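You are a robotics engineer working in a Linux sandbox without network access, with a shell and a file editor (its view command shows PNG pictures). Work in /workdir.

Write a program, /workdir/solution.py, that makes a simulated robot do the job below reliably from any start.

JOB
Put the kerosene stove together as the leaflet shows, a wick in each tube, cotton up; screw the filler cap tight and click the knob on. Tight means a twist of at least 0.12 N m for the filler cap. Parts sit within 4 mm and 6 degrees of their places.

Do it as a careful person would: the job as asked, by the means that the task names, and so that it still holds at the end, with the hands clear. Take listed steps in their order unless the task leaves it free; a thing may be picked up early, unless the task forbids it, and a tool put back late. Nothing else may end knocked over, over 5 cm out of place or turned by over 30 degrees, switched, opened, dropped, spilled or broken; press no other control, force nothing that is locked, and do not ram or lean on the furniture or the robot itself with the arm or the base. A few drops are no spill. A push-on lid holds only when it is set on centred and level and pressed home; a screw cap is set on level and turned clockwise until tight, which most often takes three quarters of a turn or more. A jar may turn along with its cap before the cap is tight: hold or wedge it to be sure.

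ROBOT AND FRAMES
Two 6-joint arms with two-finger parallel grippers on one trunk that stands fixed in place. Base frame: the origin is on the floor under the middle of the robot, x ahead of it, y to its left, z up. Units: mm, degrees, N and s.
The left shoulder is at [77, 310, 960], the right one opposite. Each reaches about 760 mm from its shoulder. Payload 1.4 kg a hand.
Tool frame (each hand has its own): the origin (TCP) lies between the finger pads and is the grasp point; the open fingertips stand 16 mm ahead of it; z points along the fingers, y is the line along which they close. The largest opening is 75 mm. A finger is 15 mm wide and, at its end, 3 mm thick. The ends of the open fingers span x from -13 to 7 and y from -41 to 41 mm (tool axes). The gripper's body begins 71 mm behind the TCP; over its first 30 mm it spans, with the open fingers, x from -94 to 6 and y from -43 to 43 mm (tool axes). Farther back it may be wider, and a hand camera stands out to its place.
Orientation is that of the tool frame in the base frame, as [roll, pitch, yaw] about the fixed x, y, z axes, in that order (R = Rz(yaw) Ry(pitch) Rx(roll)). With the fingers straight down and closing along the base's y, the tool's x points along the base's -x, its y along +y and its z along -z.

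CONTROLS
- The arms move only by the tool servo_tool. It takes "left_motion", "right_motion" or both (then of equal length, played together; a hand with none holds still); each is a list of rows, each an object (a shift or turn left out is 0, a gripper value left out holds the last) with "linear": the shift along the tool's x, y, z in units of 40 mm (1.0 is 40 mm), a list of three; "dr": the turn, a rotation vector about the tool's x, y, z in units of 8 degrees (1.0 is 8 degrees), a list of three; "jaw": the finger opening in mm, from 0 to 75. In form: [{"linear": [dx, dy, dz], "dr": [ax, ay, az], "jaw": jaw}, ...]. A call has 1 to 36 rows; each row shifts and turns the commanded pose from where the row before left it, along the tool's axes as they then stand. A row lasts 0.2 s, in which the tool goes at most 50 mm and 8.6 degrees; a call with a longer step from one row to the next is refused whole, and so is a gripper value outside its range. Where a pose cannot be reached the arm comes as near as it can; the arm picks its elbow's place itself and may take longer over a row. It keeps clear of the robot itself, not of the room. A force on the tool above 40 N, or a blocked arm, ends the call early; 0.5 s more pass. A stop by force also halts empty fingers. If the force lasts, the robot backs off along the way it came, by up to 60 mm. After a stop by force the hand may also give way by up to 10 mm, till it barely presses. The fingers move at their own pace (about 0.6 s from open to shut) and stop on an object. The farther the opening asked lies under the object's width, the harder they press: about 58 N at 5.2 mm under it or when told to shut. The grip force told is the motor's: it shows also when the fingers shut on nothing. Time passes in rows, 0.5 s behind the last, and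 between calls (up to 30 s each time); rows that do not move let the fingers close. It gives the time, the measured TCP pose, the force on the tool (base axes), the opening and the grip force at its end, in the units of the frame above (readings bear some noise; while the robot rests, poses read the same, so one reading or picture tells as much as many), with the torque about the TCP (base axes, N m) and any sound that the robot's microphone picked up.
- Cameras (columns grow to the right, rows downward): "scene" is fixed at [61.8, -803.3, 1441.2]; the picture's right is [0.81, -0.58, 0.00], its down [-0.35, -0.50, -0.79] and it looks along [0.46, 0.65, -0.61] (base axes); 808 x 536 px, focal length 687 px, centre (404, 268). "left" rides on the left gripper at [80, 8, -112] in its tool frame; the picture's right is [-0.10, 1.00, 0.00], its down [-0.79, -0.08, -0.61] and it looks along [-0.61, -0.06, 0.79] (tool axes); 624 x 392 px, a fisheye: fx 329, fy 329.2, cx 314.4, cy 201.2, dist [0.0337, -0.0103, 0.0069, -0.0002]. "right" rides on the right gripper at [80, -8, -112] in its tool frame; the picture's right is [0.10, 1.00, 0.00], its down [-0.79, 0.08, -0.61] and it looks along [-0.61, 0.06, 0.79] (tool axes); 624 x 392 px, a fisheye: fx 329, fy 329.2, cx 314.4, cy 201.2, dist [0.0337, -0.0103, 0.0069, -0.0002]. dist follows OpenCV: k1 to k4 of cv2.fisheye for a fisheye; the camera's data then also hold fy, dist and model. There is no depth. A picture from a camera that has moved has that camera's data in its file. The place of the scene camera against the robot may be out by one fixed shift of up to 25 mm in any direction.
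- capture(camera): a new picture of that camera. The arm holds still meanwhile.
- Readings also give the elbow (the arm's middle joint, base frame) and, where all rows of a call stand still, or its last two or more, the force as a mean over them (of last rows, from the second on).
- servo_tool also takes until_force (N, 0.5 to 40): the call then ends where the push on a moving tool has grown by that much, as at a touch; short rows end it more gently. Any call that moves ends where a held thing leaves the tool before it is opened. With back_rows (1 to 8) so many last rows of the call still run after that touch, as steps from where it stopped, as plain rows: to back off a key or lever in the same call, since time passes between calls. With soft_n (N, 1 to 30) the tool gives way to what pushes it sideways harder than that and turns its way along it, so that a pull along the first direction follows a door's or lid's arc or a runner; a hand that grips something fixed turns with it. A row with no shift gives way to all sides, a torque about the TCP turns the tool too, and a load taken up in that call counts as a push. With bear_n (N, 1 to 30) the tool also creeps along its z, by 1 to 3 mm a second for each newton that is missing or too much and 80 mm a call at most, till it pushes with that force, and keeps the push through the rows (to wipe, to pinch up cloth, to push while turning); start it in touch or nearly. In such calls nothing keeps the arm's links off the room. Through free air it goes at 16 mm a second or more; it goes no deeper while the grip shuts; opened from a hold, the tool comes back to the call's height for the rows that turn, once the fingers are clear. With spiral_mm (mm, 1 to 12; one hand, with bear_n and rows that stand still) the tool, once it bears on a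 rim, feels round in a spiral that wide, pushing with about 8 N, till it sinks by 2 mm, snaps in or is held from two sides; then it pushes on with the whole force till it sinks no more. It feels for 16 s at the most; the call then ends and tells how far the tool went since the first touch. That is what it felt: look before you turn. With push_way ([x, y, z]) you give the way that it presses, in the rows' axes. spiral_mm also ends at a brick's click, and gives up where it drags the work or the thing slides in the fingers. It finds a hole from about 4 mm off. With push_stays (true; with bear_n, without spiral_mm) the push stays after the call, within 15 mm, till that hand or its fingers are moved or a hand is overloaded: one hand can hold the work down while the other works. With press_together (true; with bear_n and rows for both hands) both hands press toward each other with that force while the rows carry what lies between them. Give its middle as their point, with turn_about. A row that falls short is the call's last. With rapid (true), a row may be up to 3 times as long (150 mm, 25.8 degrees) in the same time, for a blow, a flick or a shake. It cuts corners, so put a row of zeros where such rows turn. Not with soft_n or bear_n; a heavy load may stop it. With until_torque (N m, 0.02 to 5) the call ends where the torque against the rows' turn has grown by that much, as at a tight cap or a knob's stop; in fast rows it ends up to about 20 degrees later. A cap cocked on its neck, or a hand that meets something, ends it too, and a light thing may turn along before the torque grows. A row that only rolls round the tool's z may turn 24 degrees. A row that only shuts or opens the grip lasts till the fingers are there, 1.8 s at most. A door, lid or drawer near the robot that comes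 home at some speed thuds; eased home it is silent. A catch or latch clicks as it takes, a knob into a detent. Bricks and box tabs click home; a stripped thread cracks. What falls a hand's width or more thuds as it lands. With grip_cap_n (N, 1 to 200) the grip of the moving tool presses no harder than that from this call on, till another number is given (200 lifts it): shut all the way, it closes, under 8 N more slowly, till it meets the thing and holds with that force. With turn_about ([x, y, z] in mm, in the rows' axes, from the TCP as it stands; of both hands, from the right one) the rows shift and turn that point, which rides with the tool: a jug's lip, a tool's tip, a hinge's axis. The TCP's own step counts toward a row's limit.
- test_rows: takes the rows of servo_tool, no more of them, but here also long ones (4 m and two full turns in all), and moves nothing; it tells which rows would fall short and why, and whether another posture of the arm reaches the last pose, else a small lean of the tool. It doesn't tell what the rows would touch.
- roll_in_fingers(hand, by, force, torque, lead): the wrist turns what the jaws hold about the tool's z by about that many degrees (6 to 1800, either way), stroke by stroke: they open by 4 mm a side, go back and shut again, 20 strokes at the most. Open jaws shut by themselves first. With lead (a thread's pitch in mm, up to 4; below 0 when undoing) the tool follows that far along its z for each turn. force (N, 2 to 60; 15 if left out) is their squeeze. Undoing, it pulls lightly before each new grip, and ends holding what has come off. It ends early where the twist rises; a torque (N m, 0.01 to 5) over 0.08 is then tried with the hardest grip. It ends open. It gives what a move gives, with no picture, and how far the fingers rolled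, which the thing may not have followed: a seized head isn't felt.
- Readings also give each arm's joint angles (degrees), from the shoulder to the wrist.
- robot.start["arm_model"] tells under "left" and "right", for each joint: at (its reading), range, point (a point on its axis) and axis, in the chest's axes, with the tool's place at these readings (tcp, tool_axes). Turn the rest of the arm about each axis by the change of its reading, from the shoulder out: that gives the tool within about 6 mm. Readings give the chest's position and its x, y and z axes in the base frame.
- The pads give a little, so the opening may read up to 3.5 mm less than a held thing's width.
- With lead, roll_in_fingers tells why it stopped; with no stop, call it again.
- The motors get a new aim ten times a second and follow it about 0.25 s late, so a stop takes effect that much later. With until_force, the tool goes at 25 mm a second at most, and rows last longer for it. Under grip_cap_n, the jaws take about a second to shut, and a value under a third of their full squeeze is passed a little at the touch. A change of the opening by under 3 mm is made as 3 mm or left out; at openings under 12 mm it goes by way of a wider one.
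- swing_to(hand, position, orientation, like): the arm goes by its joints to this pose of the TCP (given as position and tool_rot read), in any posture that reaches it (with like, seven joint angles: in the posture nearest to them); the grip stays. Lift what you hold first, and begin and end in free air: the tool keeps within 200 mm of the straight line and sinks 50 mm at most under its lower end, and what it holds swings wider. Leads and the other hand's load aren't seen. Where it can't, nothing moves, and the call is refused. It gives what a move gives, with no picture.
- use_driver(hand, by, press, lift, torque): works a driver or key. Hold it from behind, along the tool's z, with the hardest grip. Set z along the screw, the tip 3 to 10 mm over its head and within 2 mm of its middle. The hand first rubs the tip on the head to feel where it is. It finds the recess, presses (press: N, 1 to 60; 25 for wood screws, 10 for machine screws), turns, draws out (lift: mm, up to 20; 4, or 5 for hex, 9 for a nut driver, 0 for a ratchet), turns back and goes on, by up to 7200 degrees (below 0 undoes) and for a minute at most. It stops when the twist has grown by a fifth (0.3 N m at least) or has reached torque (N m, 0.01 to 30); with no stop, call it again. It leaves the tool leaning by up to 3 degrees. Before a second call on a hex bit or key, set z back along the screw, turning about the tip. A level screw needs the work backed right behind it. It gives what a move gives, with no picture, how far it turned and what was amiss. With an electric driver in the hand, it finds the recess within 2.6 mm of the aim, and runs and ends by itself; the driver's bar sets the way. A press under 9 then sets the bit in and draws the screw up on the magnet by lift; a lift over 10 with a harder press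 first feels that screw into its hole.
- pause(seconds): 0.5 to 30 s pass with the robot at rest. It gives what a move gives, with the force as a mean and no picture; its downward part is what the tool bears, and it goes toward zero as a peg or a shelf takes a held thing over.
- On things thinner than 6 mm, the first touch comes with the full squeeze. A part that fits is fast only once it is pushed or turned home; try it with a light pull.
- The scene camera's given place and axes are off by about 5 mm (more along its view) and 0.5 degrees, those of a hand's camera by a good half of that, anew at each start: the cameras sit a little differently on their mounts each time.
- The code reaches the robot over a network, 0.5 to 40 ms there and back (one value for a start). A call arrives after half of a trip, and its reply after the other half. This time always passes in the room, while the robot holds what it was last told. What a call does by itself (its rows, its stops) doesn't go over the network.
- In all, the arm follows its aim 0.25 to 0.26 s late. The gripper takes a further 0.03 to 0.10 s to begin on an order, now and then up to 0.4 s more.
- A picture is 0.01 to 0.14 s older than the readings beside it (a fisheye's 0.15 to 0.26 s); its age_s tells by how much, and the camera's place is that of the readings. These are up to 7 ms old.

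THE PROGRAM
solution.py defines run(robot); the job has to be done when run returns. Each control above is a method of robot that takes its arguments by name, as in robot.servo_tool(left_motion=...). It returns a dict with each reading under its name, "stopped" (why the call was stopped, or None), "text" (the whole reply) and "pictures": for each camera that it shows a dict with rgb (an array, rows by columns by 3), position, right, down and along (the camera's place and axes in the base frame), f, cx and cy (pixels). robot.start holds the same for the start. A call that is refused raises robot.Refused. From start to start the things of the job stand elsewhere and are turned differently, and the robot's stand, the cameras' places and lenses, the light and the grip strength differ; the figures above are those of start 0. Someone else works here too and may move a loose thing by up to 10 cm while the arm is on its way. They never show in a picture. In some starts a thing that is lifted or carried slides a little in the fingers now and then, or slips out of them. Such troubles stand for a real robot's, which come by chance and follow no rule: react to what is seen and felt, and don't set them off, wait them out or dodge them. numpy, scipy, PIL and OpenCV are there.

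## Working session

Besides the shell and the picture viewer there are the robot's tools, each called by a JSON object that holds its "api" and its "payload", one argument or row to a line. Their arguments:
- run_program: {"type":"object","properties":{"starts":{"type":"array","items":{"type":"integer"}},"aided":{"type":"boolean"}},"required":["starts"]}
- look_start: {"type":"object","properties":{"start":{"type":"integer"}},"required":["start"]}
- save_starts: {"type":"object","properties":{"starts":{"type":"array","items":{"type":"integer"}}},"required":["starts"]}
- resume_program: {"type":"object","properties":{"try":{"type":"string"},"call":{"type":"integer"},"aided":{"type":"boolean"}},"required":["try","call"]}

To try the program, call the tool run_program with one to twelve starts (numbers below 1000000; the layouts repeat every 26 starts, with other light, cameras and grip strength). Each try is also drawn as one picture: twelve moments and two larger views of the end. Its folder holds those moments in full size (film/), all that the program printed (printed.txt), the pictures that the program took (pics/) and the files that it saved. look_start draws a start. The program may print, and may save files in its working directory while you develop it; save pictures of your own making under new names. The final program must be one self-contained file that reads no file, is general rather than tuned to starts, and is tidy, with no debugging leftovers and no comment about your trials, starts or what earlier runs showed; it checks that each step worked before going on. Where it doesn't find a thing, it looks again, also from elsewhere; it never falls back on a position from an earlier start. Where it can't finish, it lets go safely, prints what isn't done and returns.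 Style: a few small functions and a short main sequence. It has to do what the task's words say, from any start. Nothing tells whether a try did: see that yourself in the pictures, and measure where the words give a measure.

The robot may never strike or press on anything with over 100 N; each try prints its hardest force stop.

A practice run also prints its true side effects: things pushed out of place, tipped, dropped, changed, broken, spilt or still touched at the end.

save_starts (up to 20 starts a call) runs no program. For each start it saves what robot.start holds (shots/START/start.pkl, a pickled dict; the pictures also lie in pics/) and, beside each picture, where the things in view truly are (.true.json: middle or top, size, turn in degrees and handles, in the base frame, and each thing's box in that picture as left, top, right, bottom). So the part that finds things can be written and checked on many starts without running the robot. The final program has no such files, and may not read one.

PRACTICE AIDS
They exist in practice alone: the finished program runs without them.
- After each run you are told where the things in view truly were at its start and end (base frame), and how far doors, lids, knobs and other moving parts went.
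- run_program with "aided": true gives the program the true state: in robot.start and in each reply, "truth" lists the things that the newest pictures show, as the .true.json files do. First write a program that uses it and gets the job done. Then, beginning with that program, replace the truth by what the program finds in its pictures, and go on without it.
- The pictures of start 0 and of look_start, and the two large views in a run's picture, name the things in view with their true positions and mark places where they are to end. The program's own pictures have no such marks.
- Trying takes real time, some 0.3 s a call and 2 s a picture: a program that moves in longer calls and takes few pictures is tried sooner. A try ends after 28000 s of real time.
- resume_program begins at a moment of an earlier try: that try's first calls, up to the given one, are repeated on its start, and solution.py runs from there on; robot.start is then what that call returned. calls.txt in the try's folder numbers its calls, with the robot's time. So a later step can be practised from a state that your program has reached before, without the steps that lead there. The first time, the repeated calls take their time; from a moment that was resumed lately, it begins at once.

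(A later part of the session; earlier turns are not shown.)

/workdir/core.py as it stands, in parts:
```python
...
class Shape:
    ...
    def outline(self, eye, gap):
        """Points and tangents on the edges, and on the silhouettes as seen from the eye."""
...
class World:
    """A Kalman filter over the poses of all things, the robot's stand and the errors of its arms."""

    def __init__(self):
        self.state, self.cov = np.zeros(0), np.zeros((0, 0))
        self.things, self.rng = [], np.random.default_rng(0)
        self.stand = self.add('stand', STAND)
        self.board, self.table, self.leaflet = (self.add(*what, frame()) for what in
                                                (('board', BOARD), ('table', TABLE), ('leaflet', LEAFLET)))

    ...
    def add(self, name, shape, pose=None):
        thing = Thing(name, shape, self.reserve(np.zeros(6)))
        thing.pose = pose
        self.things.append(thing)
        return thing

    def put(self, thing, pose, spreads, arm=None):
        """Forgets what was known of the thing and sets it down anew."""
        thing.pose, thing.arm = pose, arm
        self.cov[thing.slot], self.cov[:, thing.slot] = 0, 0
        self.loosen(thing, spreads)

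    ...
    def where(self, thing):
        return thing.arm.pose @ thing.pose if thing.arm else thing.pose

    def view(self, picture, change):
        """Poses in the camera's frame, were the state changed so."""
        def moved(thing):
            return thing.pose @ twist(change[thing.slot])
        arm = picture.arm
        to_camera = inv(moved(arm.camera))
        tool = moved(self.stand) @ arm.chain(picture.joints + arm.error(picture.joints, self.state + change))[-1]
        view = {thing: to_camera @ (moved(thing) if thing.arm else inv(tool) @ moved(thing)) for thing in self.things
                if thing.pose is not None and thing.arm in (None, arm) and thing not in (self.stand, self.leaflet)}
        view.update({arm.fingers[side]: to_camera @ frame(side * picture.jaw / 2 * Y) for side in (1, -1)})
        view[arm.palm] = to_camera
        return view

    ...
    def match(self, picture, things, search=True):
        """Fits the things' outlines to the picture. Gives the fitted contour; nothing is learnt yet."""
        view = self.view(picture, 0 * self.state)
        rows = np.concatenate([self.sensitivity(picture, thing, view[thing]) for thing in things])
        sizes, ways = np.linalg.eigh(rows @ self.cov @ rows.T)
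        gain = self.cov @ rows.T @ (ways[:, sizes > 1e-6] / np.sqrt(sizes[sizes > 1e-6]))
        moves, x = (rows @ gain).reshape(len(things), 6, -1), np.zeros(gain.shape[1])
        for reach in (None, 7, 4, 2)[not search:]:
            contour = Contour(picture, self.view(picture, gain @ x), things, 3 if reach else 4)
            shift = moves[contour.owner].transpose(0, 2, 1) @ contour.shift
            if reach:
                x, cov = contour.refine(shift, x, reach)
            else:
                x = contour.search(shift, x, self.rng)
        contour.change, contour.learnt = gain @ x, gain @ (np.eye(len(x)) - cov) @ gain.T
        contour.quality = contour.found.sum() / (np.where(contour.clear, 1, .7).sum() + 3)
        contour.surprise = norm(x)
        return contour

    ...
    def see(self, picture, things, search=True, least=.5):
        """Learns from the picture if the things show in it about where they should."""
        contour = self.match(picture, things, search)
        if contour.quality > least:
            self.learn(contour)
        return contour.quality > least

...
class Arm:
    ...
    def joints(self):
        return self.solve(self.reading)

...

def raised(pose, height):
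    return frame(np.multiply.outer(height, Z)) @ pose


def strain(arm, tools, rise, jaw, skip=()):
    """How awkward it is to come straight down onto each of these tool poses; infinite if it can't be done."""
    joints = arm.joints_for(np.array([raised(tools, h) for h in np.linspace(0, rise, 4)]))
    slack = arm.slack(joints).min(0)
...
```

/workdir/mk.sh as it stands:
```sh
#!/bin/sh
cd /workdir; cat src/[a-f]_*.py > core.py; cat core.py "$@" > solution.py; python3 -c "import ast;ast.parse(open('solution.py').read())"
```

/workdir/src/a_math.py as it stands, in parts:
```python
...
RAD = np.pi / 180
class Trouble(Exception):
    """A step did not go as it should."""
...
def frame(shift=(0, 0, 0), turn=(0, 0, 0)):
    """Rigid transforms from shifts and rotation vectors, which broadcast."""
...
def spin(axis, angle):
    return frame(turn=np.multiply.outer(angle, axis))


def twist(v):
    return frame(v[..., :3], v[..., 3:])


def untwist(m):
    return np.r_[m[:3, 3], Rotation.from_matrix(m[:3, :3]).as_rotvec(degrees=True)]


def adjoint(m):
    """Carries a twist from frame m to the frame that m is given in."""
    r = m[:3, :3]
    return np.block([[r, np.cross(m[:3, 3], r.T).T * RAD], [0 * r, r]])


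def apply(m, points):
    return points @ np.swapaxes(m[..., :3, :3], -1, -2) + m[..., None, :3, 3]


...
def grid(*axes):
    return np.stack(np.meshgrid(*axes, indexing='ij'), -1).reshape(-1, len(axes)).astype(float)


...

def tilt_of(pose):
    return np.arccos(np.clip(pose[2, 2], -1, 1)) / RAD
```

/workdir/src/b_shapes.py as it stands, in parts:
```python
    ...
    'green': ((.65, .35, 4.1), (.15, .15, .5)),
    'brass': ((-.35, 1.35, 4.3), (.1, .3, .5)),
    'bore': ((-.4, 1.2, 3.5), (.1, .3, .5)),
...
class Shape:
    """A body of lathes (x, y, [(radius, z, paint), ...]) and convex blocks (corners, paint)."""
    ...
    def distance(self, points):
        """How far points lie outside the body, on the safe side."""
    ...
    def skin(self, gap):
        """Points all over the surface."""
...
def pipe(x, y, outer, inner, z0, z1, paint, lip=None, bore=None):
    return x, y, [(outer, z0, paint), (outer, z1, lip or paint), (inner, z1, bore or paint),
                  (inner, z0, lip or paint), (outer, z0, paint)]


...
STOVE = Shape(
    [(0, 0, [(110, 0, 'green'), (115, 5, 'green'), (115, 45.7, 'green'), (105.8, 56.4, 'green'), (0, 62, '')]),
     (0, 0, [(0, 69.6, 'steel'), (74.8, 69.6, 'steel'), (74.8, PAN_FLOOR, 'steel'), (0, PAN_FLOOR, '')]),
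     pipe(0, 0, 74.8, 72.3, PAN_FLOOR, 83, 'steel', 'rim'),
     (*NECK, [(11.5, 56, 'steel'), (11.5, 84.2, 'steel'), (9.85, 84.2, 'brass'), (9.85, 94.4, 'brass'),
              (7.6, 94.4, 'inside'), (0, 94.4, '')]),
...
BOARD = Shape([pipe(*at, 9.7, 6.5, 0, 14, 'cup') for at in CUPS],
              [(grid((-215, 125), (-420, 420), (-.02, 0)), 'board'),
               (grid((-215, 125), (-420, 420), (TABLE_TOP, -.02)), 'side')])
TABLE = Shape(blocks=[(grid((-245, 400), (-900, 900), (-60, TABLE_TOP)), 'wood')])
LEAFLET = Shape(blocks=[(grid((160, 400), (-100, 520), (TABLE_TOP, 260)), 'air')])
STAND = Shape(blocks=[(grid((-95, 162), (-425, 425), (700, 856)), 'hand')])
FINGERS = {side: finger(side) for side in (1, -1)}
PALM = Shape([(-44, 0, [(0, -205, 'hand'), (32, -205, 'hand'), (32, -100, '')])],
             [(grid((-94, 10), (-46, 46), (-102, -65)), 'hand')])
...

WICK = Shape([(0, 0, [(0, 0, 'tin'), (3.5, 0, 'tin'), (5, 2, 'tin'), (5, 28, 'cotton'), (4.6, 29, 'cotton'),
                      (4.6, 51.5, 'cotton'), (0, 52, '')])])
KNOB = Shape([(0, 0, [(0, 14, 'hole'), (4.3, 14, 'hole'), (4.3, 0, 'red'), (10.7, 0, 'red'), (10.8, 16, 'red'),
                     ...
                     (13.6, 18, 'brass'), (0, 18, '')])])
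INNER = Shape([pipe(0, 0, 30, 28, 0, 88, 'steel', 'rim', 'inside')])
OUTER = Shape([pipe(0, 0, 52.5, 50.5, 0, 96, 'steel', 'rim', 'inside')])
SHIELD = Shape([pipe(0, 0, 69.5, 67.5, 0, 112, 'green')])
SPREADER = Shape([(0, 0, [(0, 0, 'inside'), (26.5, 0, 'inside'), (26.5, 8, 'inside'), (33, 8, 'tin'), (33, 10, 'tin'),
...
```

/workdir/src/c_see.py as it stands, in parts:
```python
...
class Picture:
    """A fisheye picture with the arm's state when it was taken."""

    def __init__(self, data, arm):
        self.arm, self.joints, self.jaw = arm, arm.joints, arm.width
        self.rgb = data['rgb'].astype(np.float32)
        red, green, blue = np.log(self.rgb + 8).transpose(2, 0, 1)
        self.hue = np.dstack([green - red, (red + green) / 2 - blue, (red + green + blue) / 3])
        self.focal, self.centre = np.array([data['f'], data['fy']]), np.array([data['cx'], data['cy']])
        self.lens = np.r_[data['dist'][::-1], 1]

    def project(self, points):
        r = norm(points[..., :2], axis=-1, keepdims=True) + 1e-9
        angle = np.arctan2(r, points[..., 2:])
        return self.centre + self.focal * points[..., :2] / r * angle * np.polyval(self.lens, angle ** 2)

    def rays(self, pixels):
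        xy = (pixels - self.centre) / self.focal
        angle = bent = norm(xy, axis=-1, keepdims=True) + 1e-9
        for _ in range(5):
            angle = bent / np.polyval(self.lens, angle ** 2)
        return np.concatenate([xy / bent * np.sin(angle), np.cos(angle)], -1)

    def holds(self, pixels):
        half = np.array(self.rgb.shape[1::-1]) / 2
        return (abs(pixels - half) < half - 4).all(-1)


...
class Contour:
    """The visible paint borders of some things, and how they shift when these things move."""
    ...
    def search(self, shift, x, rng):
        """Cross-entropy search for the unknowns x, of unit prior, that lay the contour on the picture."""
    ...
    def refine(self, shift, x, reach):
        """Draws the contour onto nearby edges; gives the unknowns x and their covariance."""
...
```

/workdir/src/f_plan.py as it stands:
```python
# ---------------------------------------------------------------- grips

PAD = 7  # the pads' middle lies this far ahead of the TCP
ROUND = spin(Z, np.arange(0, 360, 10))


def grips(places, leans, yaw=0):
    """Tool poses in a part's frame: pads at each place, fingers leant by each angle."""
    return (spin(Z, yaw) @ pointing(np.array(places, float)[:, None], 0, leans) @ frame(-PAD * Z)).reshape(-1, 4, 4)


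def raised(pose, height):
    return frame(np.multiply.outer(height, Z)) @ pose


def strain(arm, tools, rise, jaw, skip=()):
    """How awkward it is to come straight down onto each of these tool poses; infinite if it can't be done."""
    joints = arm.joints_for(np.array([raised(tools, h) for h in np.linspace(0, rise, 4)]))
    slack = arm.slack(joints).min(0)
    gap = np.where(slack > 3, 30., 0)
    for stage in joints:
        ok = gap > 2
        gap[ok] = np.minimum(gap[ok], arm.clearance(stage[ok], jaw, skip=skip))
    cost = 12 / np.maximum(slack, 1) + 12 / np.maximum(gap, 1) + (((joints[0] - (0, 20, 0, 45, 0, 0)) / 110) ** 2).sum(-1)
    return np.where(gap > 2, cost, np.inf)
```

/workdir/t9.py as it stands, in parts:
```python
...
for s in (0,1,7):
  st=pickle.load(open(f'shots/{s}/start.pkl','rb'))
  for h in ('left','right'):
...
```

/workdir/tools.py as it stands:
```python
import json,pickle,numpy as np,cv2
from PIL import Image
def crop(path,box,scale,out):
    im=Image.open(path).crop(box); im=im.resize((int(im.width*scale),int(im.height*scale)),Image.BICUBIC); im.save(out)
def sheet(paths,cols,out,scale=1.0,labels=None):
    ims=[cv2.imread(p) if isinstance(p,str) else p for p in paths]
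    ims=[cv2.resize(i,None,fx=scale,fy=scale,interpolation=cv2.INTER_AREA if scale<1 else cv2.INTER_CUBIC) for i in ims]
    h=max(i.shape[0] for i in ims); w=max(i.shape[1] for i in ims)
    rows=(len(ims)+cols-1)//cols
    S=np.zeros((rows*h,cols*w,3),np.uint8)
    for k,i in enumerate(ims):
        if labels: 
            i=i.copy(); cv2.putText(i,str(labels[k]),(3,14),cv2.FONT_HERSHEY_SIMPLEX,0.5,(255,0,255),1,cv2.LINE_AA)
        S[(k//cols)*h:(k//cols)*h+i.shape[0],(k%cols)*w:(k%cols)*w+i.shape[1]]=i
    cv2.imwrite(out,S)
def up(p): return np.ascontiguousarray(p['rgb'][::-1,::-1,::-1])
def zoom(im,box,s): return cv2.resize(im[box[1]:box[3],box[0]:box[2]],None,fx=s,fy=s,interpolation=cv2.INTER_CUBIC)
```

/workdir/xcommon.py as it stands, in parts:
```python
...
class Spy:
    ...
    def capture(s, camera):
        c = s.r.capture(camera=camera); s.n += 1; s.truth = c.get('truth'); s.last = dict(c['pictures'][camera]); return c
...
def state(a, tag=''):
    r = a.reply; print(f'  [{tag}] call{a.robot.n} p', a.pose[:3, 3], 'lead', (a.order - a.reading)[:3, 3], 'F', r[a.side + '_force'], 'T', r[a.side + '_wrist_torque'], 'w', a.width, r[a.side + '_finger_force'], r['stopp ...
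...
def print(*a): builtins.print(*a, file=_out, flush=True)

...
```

View /workdir/v/a.jpg

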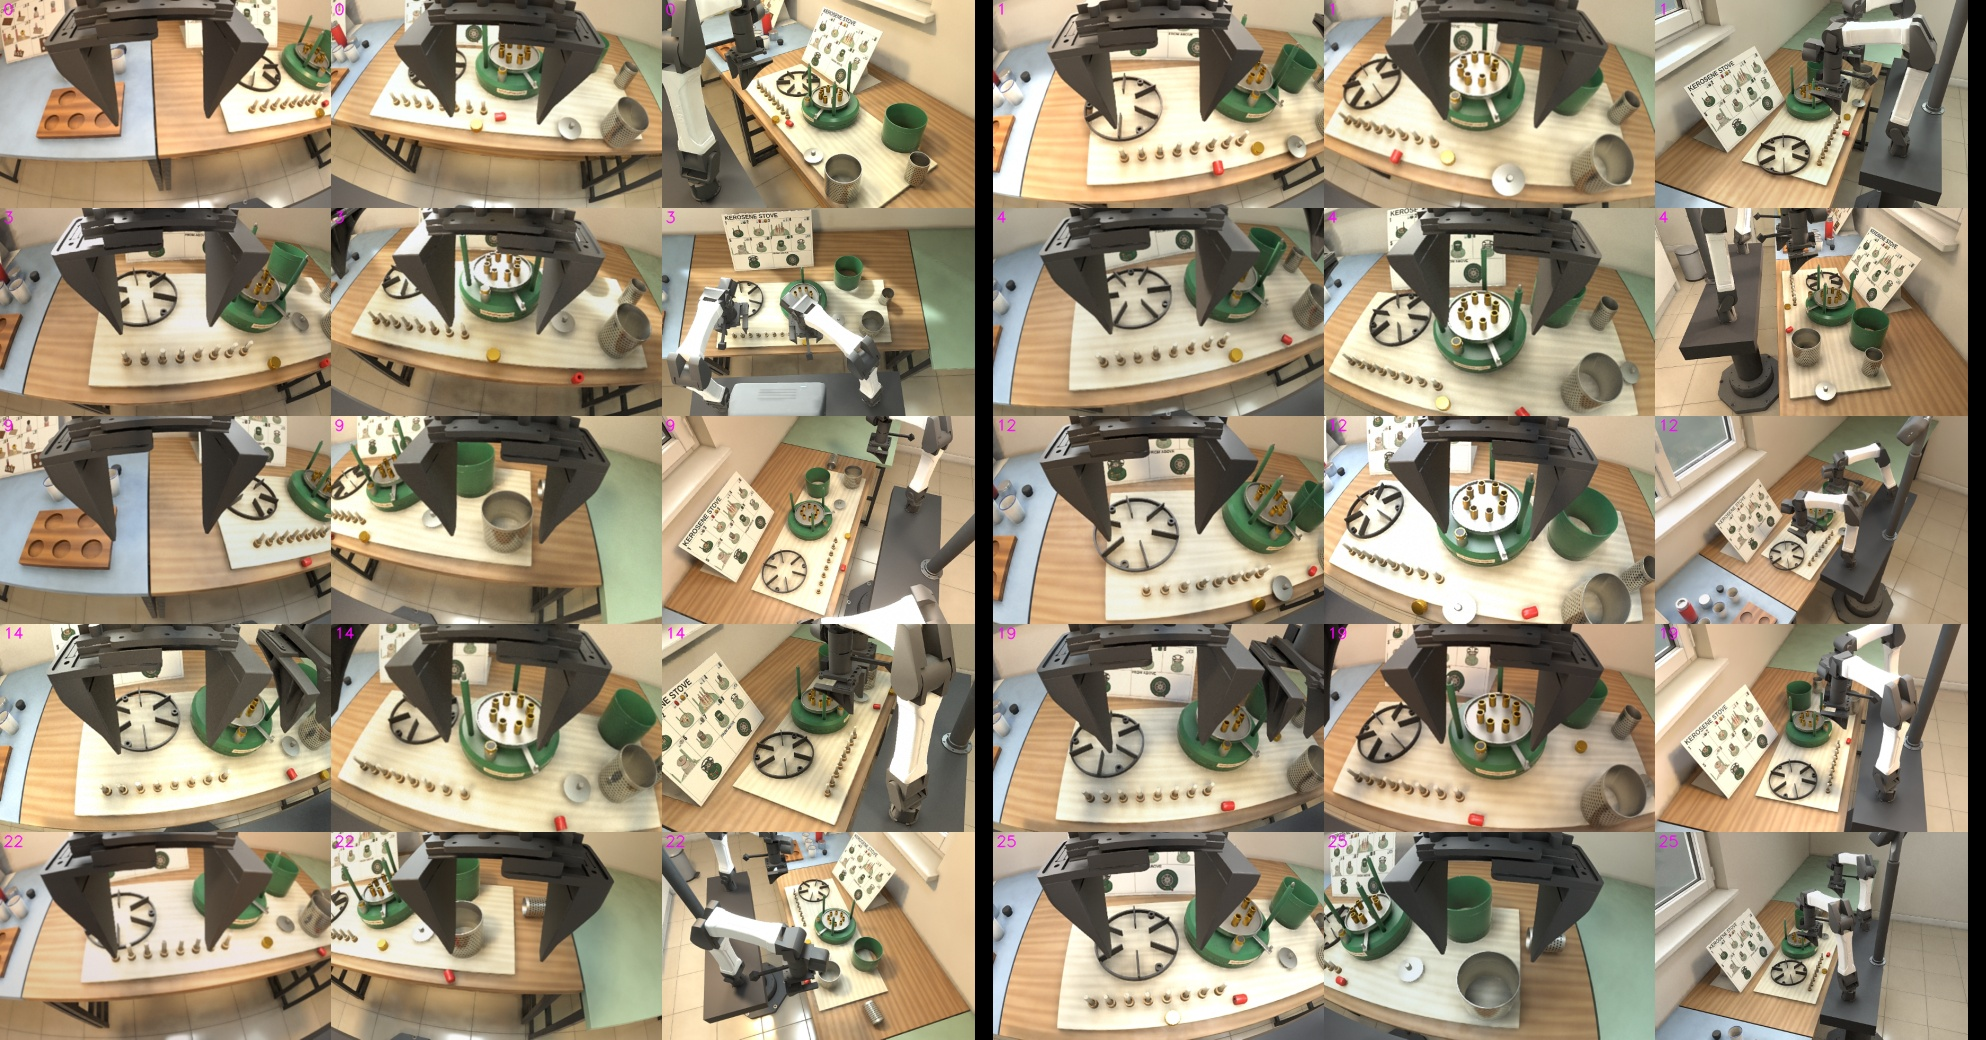

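```bash
cd /workdir && cp -r src src_old1
python3 - <<'E'
import re
p='src/b_shapes.py'; s=open(p).read()
s=s.replace("INNER = Shape([pipe(0, 0, 30, 28, 0, 88, 'steel', 'rim', 'inside')])","INNER = Shape([pipe(0, 0, 29.7, 27.8, 0, 88, 'steel', 'rim', 'inside')])")
s=s.replace("OUTER = Shape([pipe(0, 0, 52.5, 50.5, 0, 96, 'steel', 'rim', 'inside')])","OUTER = Shape([pipe(0, 0, 52, 50.2, 0, 96, 'steel', 'rim', 'inside')])")
s=s.replace("SHIELD = Shape([pipe(0, 0, 69.5, 67.5, 0, 112, 'green')])","SHIELD = Shape([pipe(0, 0, 69.1, 67.1, 0, 112, 'green', 'leaf', 'moss')])")
s=s.replace("""    'brass':""","""    'leaf': ((.6, .35, 4.4), (.15, .15, .5)),
    'moss': ((.65, .35, 3.8), (.15, .15, .5)),
    'brass':""")
s=s.replace("""
WICK = Shape""","""FOREARM = Shape([(0, 0, [(0, -30, 'hand'), (42, -30, 'hand'), (42, 290, 'hand'), (0, 290, '')])])

WICK = Shape""")
open(p,'w').write(s)
p='src/c_see.py'; s=open(p).read()
s=s.replace('''    """A fisheye picture with the arm's state when it was taken."""

    def __init__(self, data, arm):
        self.arm, self.joints, self.jaw = arm, arm.joints, arm.width
''','''    """A picture from a hand's fisheye camera."""

    def __init__(self, data, camera):
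        self.camera = camera
''')
open(p,'w').write(s)
E
cat > src/d_world.py <<'E'
# ---------------------------------------------------------------- what is known of the room

class Thing:
    """A rigid body, posed in the frame of whatever carries it. While it is not found, its pose is None."""

    def __init__(self, world, shape, pose=None, carrier=None, spreads=np.zeros(6)):
        self.world, self.shape, self.pose, self.carrier = world, shape, pose, carrier
        self.slot = world.reserve(spreads)
        world.things.append(self)

    def place(self, change=None):
        """Its pose in the world, were the world's state changed so."""
        pose = self.pose if change is None else self.pose @ twist(change[self.slot])
        return self.carrier.place(change) @ pose if self.carrier else pose

    def gain(self):
        """How it moves in the world as the state changes."""
        rows = self.carrier.gain() if self.carrier else np.zeros((6, len(self.world.state)))
        rows[:, self.slot] += adjoint(self.place())
        return rows

    def middle(self):
        return apply(self.place(), self.shape.middle)[0]

    def put(self, pose, spreads=0, carrier=None):
        """Forgets what was known of the thing and sets it down anew."""
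        self.pose, self.carrier = pose, carrier
        self.world.cov[self.slot], self.world.cov[:, self.slot] = 0, 0
        if pose is not None:
            self.loosen(spreads)

    def loosen(self, spreads):
        """Allows for a shift and turn in the carrier's axes, about the pads that hold it or its middle."""
        pivot = PAD * Z if isinstance(self.carrier, Arm) else apply(self.pose, self.shape.middle)[0]
        root = adjoint(inv(self.pose) @ frame(pivot)) * spreads
        self.world.cov[self.slot, self.slot] += root @ root.T


class World:
    """A Kalman filter over the poses of all things, the robot's stand and the errors of its arms."""

    def __init__(self):
        self.state, self.cov = np.zeros(0), np.zeros((0, 0))
        self.things, self.rng = [], np.random.default_rng(0)
        self.stand, self.stove = Thing(self, STAND), Thing(self, STOVE)
        self.board, self.table, self.leaflet = (Thing(self, shape, frame()) for shape in (BOARD, TABLE, LEAFLET))

    def reserve(self, spreads):
        n, k = len(self.state), len(spreads)
        self.state, self.cov = np.pad(self.state, (0, k)), np.pad(self.cov, (0, k))
        self.cov[n:, n:] = np.diag(np.square(spreads))
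        return slice(n, n + k)

    def found(self, skip=()):
        return [thing for thing in self.things if thing.pose is not None and thing not in skip]

    def view(self, camera, change=None):
        """Poses in the camera's frame, were the state changed so."""
        to_camera = inv(camera.place(change))
        return {thing: to_camera @ thing.place(change) for thing in self.found((camera, self.leaflet))}

    def match(self, picture, things, search=True):
        """Fits the things' outlines to the picture. Gives the fitted contour; nothing is learnt yet."""
        eye = picture.camera.gain()
        rows = np.concatenate([adjoint(inv(thing.place())) @ (thing.gain() - eye) for thing in things])
        sizes, ways = np.linalg.eigh(rows @ self.cov @ rows.T)
        gain = self.cov @ rows.T @ (ways[:, sizes > 1e-6] / np.sqrt(sizes[sizes > 1e-6]))
        moves, x = (rows @ gain).reshape(len(things), 6, -1), np.zeros(gain.shape[1])
        for reach in (None, 7, 4, 2)[not search:]:
            contour = Contour(picture, self.view(picture.camera, gain @ x), things, 3 if reach else 4)
            shift = moves[contour.owner].transpose(0, 2, 1) @ contour.shift
            if reach:
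                x, cov = contour.refine(shift, x, reach)
            else:
                x = contour.search(shift, x, self.rng)
        contour.change, contour.learnt = gain @ x, gain @ (np.eye(len(x)) - cov) @ gain.T
        contour.quality = contour.found.sum() / (np.where(contour.clear, 1, .7).sum() + 3)
        contour.surprise = norm(x)
        return contour

    def learn(self, contour):
        self.state, self.cov = self.state + contour.change, self.cov - contour.learnt
        for thing in self.found():
            thing.pose = thing.pose @ twist(self.state[thing.slot])
            self.state[thing.slot] = 0

    def see(self, picture, things, search=True, least=.45):
        """Learns from the picture if the things show in it about where they should."""
        contour = self.match(picture, things, search)
        if contour.quality > least:
            self.learn(contour)
        return contour.quality > least

    def clearance(self, points, radii, skip=()):
        """The least gap between anything and each set of balls, up to FAR."""
        gaps = np.full(points.shape[:2], FAR)
        for thing in self.found(skip):
            near = ((points - thing.middle()) ** 2).sum(2) < (thing.shape.radius + FAR + radii) ** 2
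            gap = thing.shape.distance(apply(inv(thing.place()), points[near])) - (radii * near)[near]
            gaps[near] = np.minimum(gaps[near], gap)
        return gaps.min(1)


E
cat > src/e_arm.py <<'E'
# ---------------------------------------------------------------- arms

LINKS = ((0, 0, 0), (20, 0, 0), (0, 0, 264), (245, 0, 60), (74, 0, 0), (0, 0, 0))
AXES = np.array([Z, Y, Y, Y, Z, X])
FLANGE = frame((166.4, 0, -44), 90 * Y)
LIMITS = np.array([(-140, -88, -66, -88, -88, -118), (140, 118, 85, 88, 88, 118)])
LEVERS = np.array([7, 7, 6, 4, 3, 2])  # mm that the hand moves for a degree of each joint
STIFFNESS = np.array([80, 80, 80, 10, 10, 10]) * 1000 * RAD  # N mm a degree
FRICTION = .28  # degrees by which a joint trails its command
SHAKE = FRICTION * np.array([2, -2, 1.7, -1.7, 1.4, -1.4, 1, -1, .6, -.6, 0])
WAVES = 30
PAD = 7  # the pads' middle lies this far ahead of the TCP
FAR = 50.
HAND_SKIN = np.r_[PALM.skin(12), CAMERA.skin(12)]
FINGER_SKIN = np.unique(np.r_[FINGERS[1].skin(9), [p for p in FINGERS[1].skin(4) if p[2] > -8]], axis=0)


class Arm:
    """One arm with its gripper and camera. Its joints' errors are learnt from the pictures."""

    def __init__(self, robot, world, side):
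        self.robot, self.world, self.side = robot, world, side
        model = robot.start['arm_model'][side]['point']
        self.root = frame(np.add(robot.start['chest position'], (*model[0][:2], model[1][2])))
        self.waves, self.phases = world.rng.normal(0, 1 / 55, (6, WAVES)), world.rng.uniform(0, 7, WAVES)
        self.slot = world.reserve(np.tile(np.r_[.15, 1.3, np.full(WAVES, .7 * np.sqrt(2 / WAVES))], 6))
        self.camera = Thing(world, CAMERA, None, self, (1.5, 1.5, 3, .2, .2, .2))
        self.fingers = [Thing(world, FINGERS[k], None, self) for k in (1, -1)]
        self.forearm = Thing(world, FOREARM, None, world.stand)
        self.body = [self.camera, *self.fingers, self.forearm, Thing(world, HAND, frame(), self)]
        self.read(robot.start)
        self.order, self.jaw, self.load, self.sag = self.reading, self.width, None, 0
        data = robot.start['pictures'][side]
        mount = frame(data['position'])
        mount[:3, :3] = np.c_[data['right'], data['down'], data['along']]
        self.camera.pose = twist(untwist(inv(self.reading) @ mount))

    def read(self, reply):
        turn = Rotation.from_euler('xyz', reply[self.side + '_tool_rot'], degrees=True)
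        self.reading = frame(reply[self.side + '_position'], turn.as_rotvec(degrees=True))
        self.reply, self.width, self.joints = reply, reply[self.side + '_gripper_width'], self.solve(self.reading)
        self.fingers[0].pose, self.fingers[1].pose = frame(np.outer((.5, -.5), self.width * Y))
        self.forearm.pose = self.chain(self.joints)[2] @ spin(Y, np.arctan2(245, 60) / RAD)

    def chain(self, joints):
        """Frames of the six joints and of the tool, in the robot's frame."""
        frames = [self.root]
        for link, axis, angle in zip(LINKS, AXES, np.moveaxis(joints, -1, 0)):
            frames.append(frames[-1] @ frame(link, np.multiply.outer(angle, axis)))
        return np.array(np.broadcast_arrays(*frames[1:], frames[-1] @ FLANGE))

    def solve(self, pose):
        """Joint angles for poses in the robot's frame; out of reach, the elbow comes out straight."""
        wrist = inv(self.root) @ pose @ inv(FLANGE)
        x, y, z = np.moveaxis(wrist[..., :3, 3], -1, 0)
        swing = np.arctan2(y, x) / RAD
        m = spin(Z, -swing) @ wrist
        dip = np.arctan2(-m[..., 2, 0], m[..., 0, 0])
        out, up = np.hypot(x, y) - 74 * np.cos(dip) - 20, z + 74 * np.sin(dip)
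        upper, fore = 264, np.hypot(245, 60)
        bend = np.arccos(np.clip((out ** 2 + up ** 2 - upper ** 2 - fore ** 2) / (2 * upper * fore), -1, 1))
        lift = np.arctan2(out, up) - np.arctan2(fore * np.sin(bend), upper + fore * np.cos(bend))
        elbow = bend - np.arctan2(245, 60)
        return np.stack([swing * RAD, lift, elbow, dip - lift - elbow, np.arcsin(np.clip(m[..., 1, 0], -1, 1)),
                         np.arctan2(-m[..., 1, 2], m[..., 1, 1])], -1) / RAD

    def error_terms(self, joints):
        """Each joint's error is a passing part, a fixed one and smooth waves over the posture."""
        waves = np.cos(joints @ self.waves + self.phases)
        return np.concatenate([np.ones(waves.shape[:-1] + (2,)), waves], -1)

    def error(self, joints, change=None):
        weights = self.world.state[self.slot] + (0 if change is None else change[self.slot])
        return self.error_terms(joints) @ weights.reshape(6, -1).T

    def frames(self, joints, change=None):
        """Where the joints and the tool truly are in the world at these readings."""
        return self.world.stand.place(change) @ self.chain(joints + self.error(joints, change))

    def place(self, change=None):
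        return self.frames(self.joints, change)[-1]

    def gain(self):
        rows = self.world.stand.gain()
        moves = np.array([adjoint(f)[:, 3:] @ axis for f, axis in zip(self.frames(self.joints), AXES)])
        rows[:, self.slot] = np.kron(moves.T, self.error_terms(self.joints))
        return rows

    def joints_for(self, pose):
        """The joint readings at which the tool truly has these poses in the world."""
        true = self.solve(inv(self.world.stand.pose) @ pose)
        return true - self.error(true - self.error(true))

    def slack(self, joints):
        return np.minimum(joints - LIMITS[0], LIMITS[1] - joints).min(-1)

    def clearance(self, joints, jaw, load=None, skip=()):
        """The least gap around the arm, its hand and the points of a load, at each posture."""
        frames = self.frames(joints)
        finger_ = FINGER_SKIN + jaw / 2 * Y
        hand = np.concatenate([HAND_SKIN, finger_, finger_ * (1, -1, 1)] + ([] if load is None else [load]))
        links = [frames[k, :, :3, 3] * (1 - t) + frames[k + 1, :, :3, 3] * t
                 for k, steps in ((2, 8), (3, 2)) for t in np.linspace(0, 1, steps + 1)]
        points = np.concatenate([apply(frames[-1], hand), np.stack(links, 1)], 1)
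        radii = np.r_[np.zeros(len(hand)), np.full(len(links), 42)]
        return self.world.clearance(points, radii, [*self.body, self.load, *skip])

    def bend(self, joints, push=0):
        """How far the command must lead the soft joints to bear the load and to press straight down."""
        frames = self.chain(joints)
        axes, origins = np.einsum('j...ik,jk->...ji', frames[:-1, ..., :3, :3], AXES), frames[:-1, ..., :3, 3]
        forces = [(PAD * Z, -push)]
        if self.load:
            forces.append((apply(self.load.pose, self.load.shape.middle)[0], self.load.weight))
        return sum((np.cross(apply(frames[-1], at[None]) - np.moveaxis(origins, 0, -2), Z) * axes).sum(-1)
                   * np.asarray(force)[..., None] for at, force in forces) / STIFFNESS

    def send(self, joints, rest=2, **options):
        """Commands postures, one a row. Gives whether the arm ran through them."""
        poses = [self.order, *self.chain(np.reshape(joints, (-1, 6)))[-1]]
        steps = [untwist(inv(a) @ b) for a, b in zip(poses, poses[1:])]
        steps = [row for step in steps for row in split(step)] + [np.zeros(6)] * rest
        rows = [{'linear': (s[:3] / 40).tolist(), 'dr': (s[3:] / 8).tolist(), 'jaw': float(self.jaw)} for s in steps]
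        for k in range(0, len(rows), 36):
            before = self.joints
            self.read(self.robot.servo_tool(**{self.side + '_motion': rows[k:k + 36]}, **options))
            self.drift(abs(self.joints - before))
            if self.reply['stopped'] or 'short by' in self.reply['text']:
                self.order = self.reading
                return False
        self.order = poses[-1]
        return True

    def drift(self, travel):
        """Lets the passing part of each joint's error fade and be renewed as the joints move."""
        world, k = self.world, np.arange(self.slot.start, self.slot.stop, WAVES + 2)
        keep = np.exp(-.03 - travel / 3 - travel.sum() / 100)
        world.state[k] *= keep
        world.cov[k] *= keep[:, None]
        world.cov[:, k] *= keep
        world.cov[k, k] += .15 ** 2 * (1 - keep ** 2)

    def route(self, goal, margin=18):
        """A chain of postures to the goal that keeps clear of everything, by a lazy road map."""
        ends, rng = np.array([self.joints, goal]), self.world.rng
        load = self.load and apply(self.load.pose, self.load.shape.skin(8))
        room = self.clearance(ends, self.jaw, load) - 1.5

        def free(joints):
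            away = norm((joints[:, None] - ends) * LEVERS, axis=2)
            return self.clearance(joints, self.jaw, load) >= np.minimum(margin, (room + .05 * away).min(1))
        nodes, checked = ends, {}
        above = raised(self.chain(ends)[-1][:, None], np.arange(30, 280, 40)).reshape(-1, 4, 4)
        for spread in (0, 30, 60, 100, 140, 200, 100, 200):
            if spread:
                poses = self.chain(ends[0] + (ends[1] - ends[0]) * np.clip(rng.uniform(-.3, 1.3, (60, 1)), 0, 1))[-1]
                poses = (frame(rng.normal((-.4, 0, 1), .5, (60, 3)) * spread) @ poses
                         @ frame(turn=rng.normal(0, spread / 10, (60, 3))))
                new, above = self.solve(np.r_[above, poses]), above[:0]
                nodes = np.r_[nodes, new[(self.slack(new) > 2) & free(new)]]
            cost = norm((nodes[:, None] - nodes) * LEVERS, axis=2) + 60
            for _ in range(60):
                for (i, j), passable in checked.items():
                    cost[i, j] = cost[j, i] = cost[i, j] * passable
                before, path = dijkstra(cost, indices=1, return_predecessors=True)[1], [0]
                while path[-1] > 1 or path[-1] == 0:
                    path.append(before[path[-1]])
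                if path[-1] < 0:
                    break
                for i, j in zip(path, path[1:]):
                    if (i, j) not in checked:
                        checked[i, j] = free(np.linspace(nodes[i], nodes[j], int(cost[i, j] / 12))[1:-1]).all()
                if all(checked[leg] for leg in zip(path, path[1:])):
                    return nodes[path]
        raise Trouble(f'no clear way for the {self.side} arm')

    def travel(self, pose):
        """Goes to a pose round everything that is known, easing at each corner of the way."""
        corners, joints, self.sag = self.route(self.joints_for(pose)), [], 0
        for a, b in zip(corners, corners[1:]):
            ends = self.chain(np.linspace(a, b, 9))[-1]
            steps = np.abs([untwist(inv(p) @ q) for p, q in zip(ends, ends[1:])])
            n = int(12 * max(norm(steps[:, :3], axis=1).max() / (22 if self.load else 38),
                             norm(steps[:, 3:], axis=1).max() / 7)) + 1
            t = np.arange(1, n + 1)[:, None] / n
            joints += [*a + (b - a) * t * t * (3 - 2 * t)]
        if not self.glide(np.array(joints)):
            raise Trouble(f'the {self.side} arm was stopped: {self.reply["stopped"]}')

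    def glide(self, joints, push=0, **options):
        """Runs through postures, allowing for the joints' give and friction."""
        way = np.tanh(np.diff(joints, axis=0, prepend=[self.joints]) / .03)
        return self.send(joints + self.bend(joints, push) + self.sag + FRICTION * way, **options)

    def slide(self, pose, speed=10, **options):
        """Goes straight to a nearby pose."""
        step = untwist(inv(self.place()) @ pose)
        n = int(max(norm(step[:3]) / speed, norm(step[3:]) / 5)) + 1
        return self.glide(self.joints_for(self.place() @ twist(np.arange(1, n + 1)[:, None] / n * step)), **options)

    def settle(self, pose, within=.8):
        """Shakes the joints through their friction onto a pose that is already near."""
        goal = self.joints_for(pose)
        for k in range(4):
            if norm((self.place() - pose)[:3, 3]) < within:
                break
            self.sag = self.sag + .7 * (k > 0) * (goal - self.joints)
            self.send(goal + self.bend(goal) + self.sag + np.outer(SHAKE, np.sign(goal - self.joints)))

    def grip(self, jaw, force=200):
        self.jaw = jaw
        return self.send([], rest=6, grip_cap_n=force)

    def look(self):
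        return Picture(self.robot.capture(camera=self.side)['pictures'][self.side], self.camera)


def split(step):
    """A step as equal rows that are short enough for the servo."""
    n = int(max(norm(step[:3]) / 48, norm(step[3:]) / 8.3)) + 1
    ends = twist(np.arange(n + 1)[:, None] / n * step)
    return [untwist(inv(a) @ b) for a, b in zip(ends, ends[1:])]


E
python3 - <<'E'
p='src/b_shapes.py'; s=open(p).read()
a=s.index("PALM = Shape("); b=s.index("FOREARM =")
s=s[:a]+"""HAND = Shape([(-44, 0, [(0, -205, 'hand'), (32, -205, 'hand'), (32, -100, '')])],
             [(grid((-94, 10), (-46, 46), (-102, -65)), 'hand'), (grid((-15, 70), (-14, 14), (-130, -108)), 'hand')])
CAMERA = Shape(blocks=[(grid((-24, 24), (-20, 20), (-30, 4)), 'hand')])
"""+s[b:]
open(p,'w').write(s)
p='src/a_math.py'; s=open(p).read()
s=s.replace('''def tilt_of(pose):
    return np.arccos(np.clip(pose[2, 2], -1, 1)) / RAD
''','''def raised(pose, height):
    return frame(np.multiply.outer(height, Z)) @ pose


def tilt_of(pose):
    return np.arccos(np.clip(pose[..., 2, 2], -1, 1)) / RAD
''')
open(p,'w').write(s)
E
ls runs/010_start2/film | head; python3 - <<'E'
import pickle
st=pickle.load(open('/workdir/shots/0/start.pkl','rb')); print(st['arm_model']['left']); print(st['text'][:1500])
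E
```

```text
00_0s.png
01_12s.png
02_28s.png
03_43s.png
04_57s.png
05_71s.png
06_96s.png
07_110s.png
08_125s.png
09_140s.png
{'at': [-30.0, 5.17, 0.0, 90.27, 84.02, 90.7, -29.82], 'range': [[-148.0, 173.0], [-88.0, 118.0], [0.0, 0.0], [2.0, 175.0], [-88.0, 88.0], [2.0, 178.0], [-118.0, 118.0]], 'point': [[60.0, 300.0, -40.9], [77.3, 310.0, 0.0], [77.3, 310.0, 0.0], [98.0, 321.9, 262.9], [314.1, 446.7, 299.4], [348.9, 466.8, 225.8], [314.8, 447.6, 190.1]], 'axis': [[0.0, 0.0, -1.0], [-0.5, 0.866, 0.0], [0.0, 0.0, 0.0], [-0.5, 0.866, 0.0], [-0.5, 0.866, 0.0], [0.866, 0.5, 0.0093], [-0.002, -0.0152, 0.9999]], 'slides': [False, False, False, False, False, False, False], 'tcp': [271.0, 449.4, 59.0], 'tool_axes': [[-1.0, -0.0032, -0.002], [-0.0032, 0.9999, 0.0152], [0.002, 0.0152, -0.9999]]}
clock: 0.0
left_position: [270.7, 449.4, 1019.0]
left_tool_rot: [179.1, 0.1, -179.8]
left_force: [0.0, -0.2, 0.8]
left_wrist_torque: [0.0, 0.01, 0.0]
left_gripper_width: 75.0
left_finger_force: 0.1
left_joint angles: [-30.0, 5.2, 0.0, 90.3, 84.0, 90.7, -29.8]
left_elbow: [98.0, 322.1, 1222.8]
right_position: [253.1, -103.8, 1020.2]
right_tool_rot: [-180.0, 0.2, -179.8]
right_force: [0.2, -1.4, -0.2]
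right_wrist_torque: [-0.05, 0.0, -0.05]
right_gripper_width: 75.0
right_finger_force: 0.1
right_joint angles: [39.7, 8.3, 0.0, 86.5, 85.1, 90.1, 39.5]
right_elbow: [105.1, -262.9, 1221.0]
chest position: [0.0, 0.0, 959.9]
chest axes: [[1.0, 0.0, 0.0], [0.0, 1.0, 0.0], [0.0, 0.0, 1.0]]
```

```bash
cd /workdir && cat > t14.py <<'E'
from core import *
from tools import *
class R: pass
ims=[]
for s,h in ((9,'right'),(22,'left'),(22,'right'),(4,'right'),(12,'left'),(1,'left')):
    st=pickle.load(open(f'shots/{s}/start.pkl','rb')); r=R(); r.start=st
    w=World(); w.stand.put(frame()); a=Arm(r,w,h); p=st['pictures']['scene']
    C=frame(p['position']); C[:3,:3]=np.c_[p['right'],p['down'],p['along']]
    def pr(P): q=apply(inv(C),P); return q[:,:2]/q[:,2:]*p['f']+(p['cx'],p['cy'])
    c=pr(apply(a.reading,np.array([[0,0,-80.]])))[0].astype(int); S=4
    im=cv2.resize(p['rgb'][...,::-1],None,fx=S,fy=S,interpolation=cv2.INTER_CUBIC); im=np.uint8(255*(im/255)**.7)
    for t in a.body:
        M=t.place(); P=t.shape.outline(inv(M@frame())[:3,:3]@C[:3,3]+inv(M)[:3,3],3)[0]
        for u in pr(apply(M,P)): cv2.circle(im,tuple(np.int32(u*S+S/2)),1,(0,0,255) if t is a.camera else (0,255,0),-1)
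    im=np.pad(im,((400,400),(400,400),(0,0))); ims.append(im[c[1]*S+80:c[1]*S+720,c[0]*S+80:c[0]*S+720])
sheet(ims,3,'v/a.jpg')
E
sed -i 's/^HAND_SKIN = .*$/HAND_SKIN = HAND.skin(12)/' src/e_arm.py; echo > src/f_plan.py; ./mk.sh; python3 t14.py
```

```text
(no output)
```

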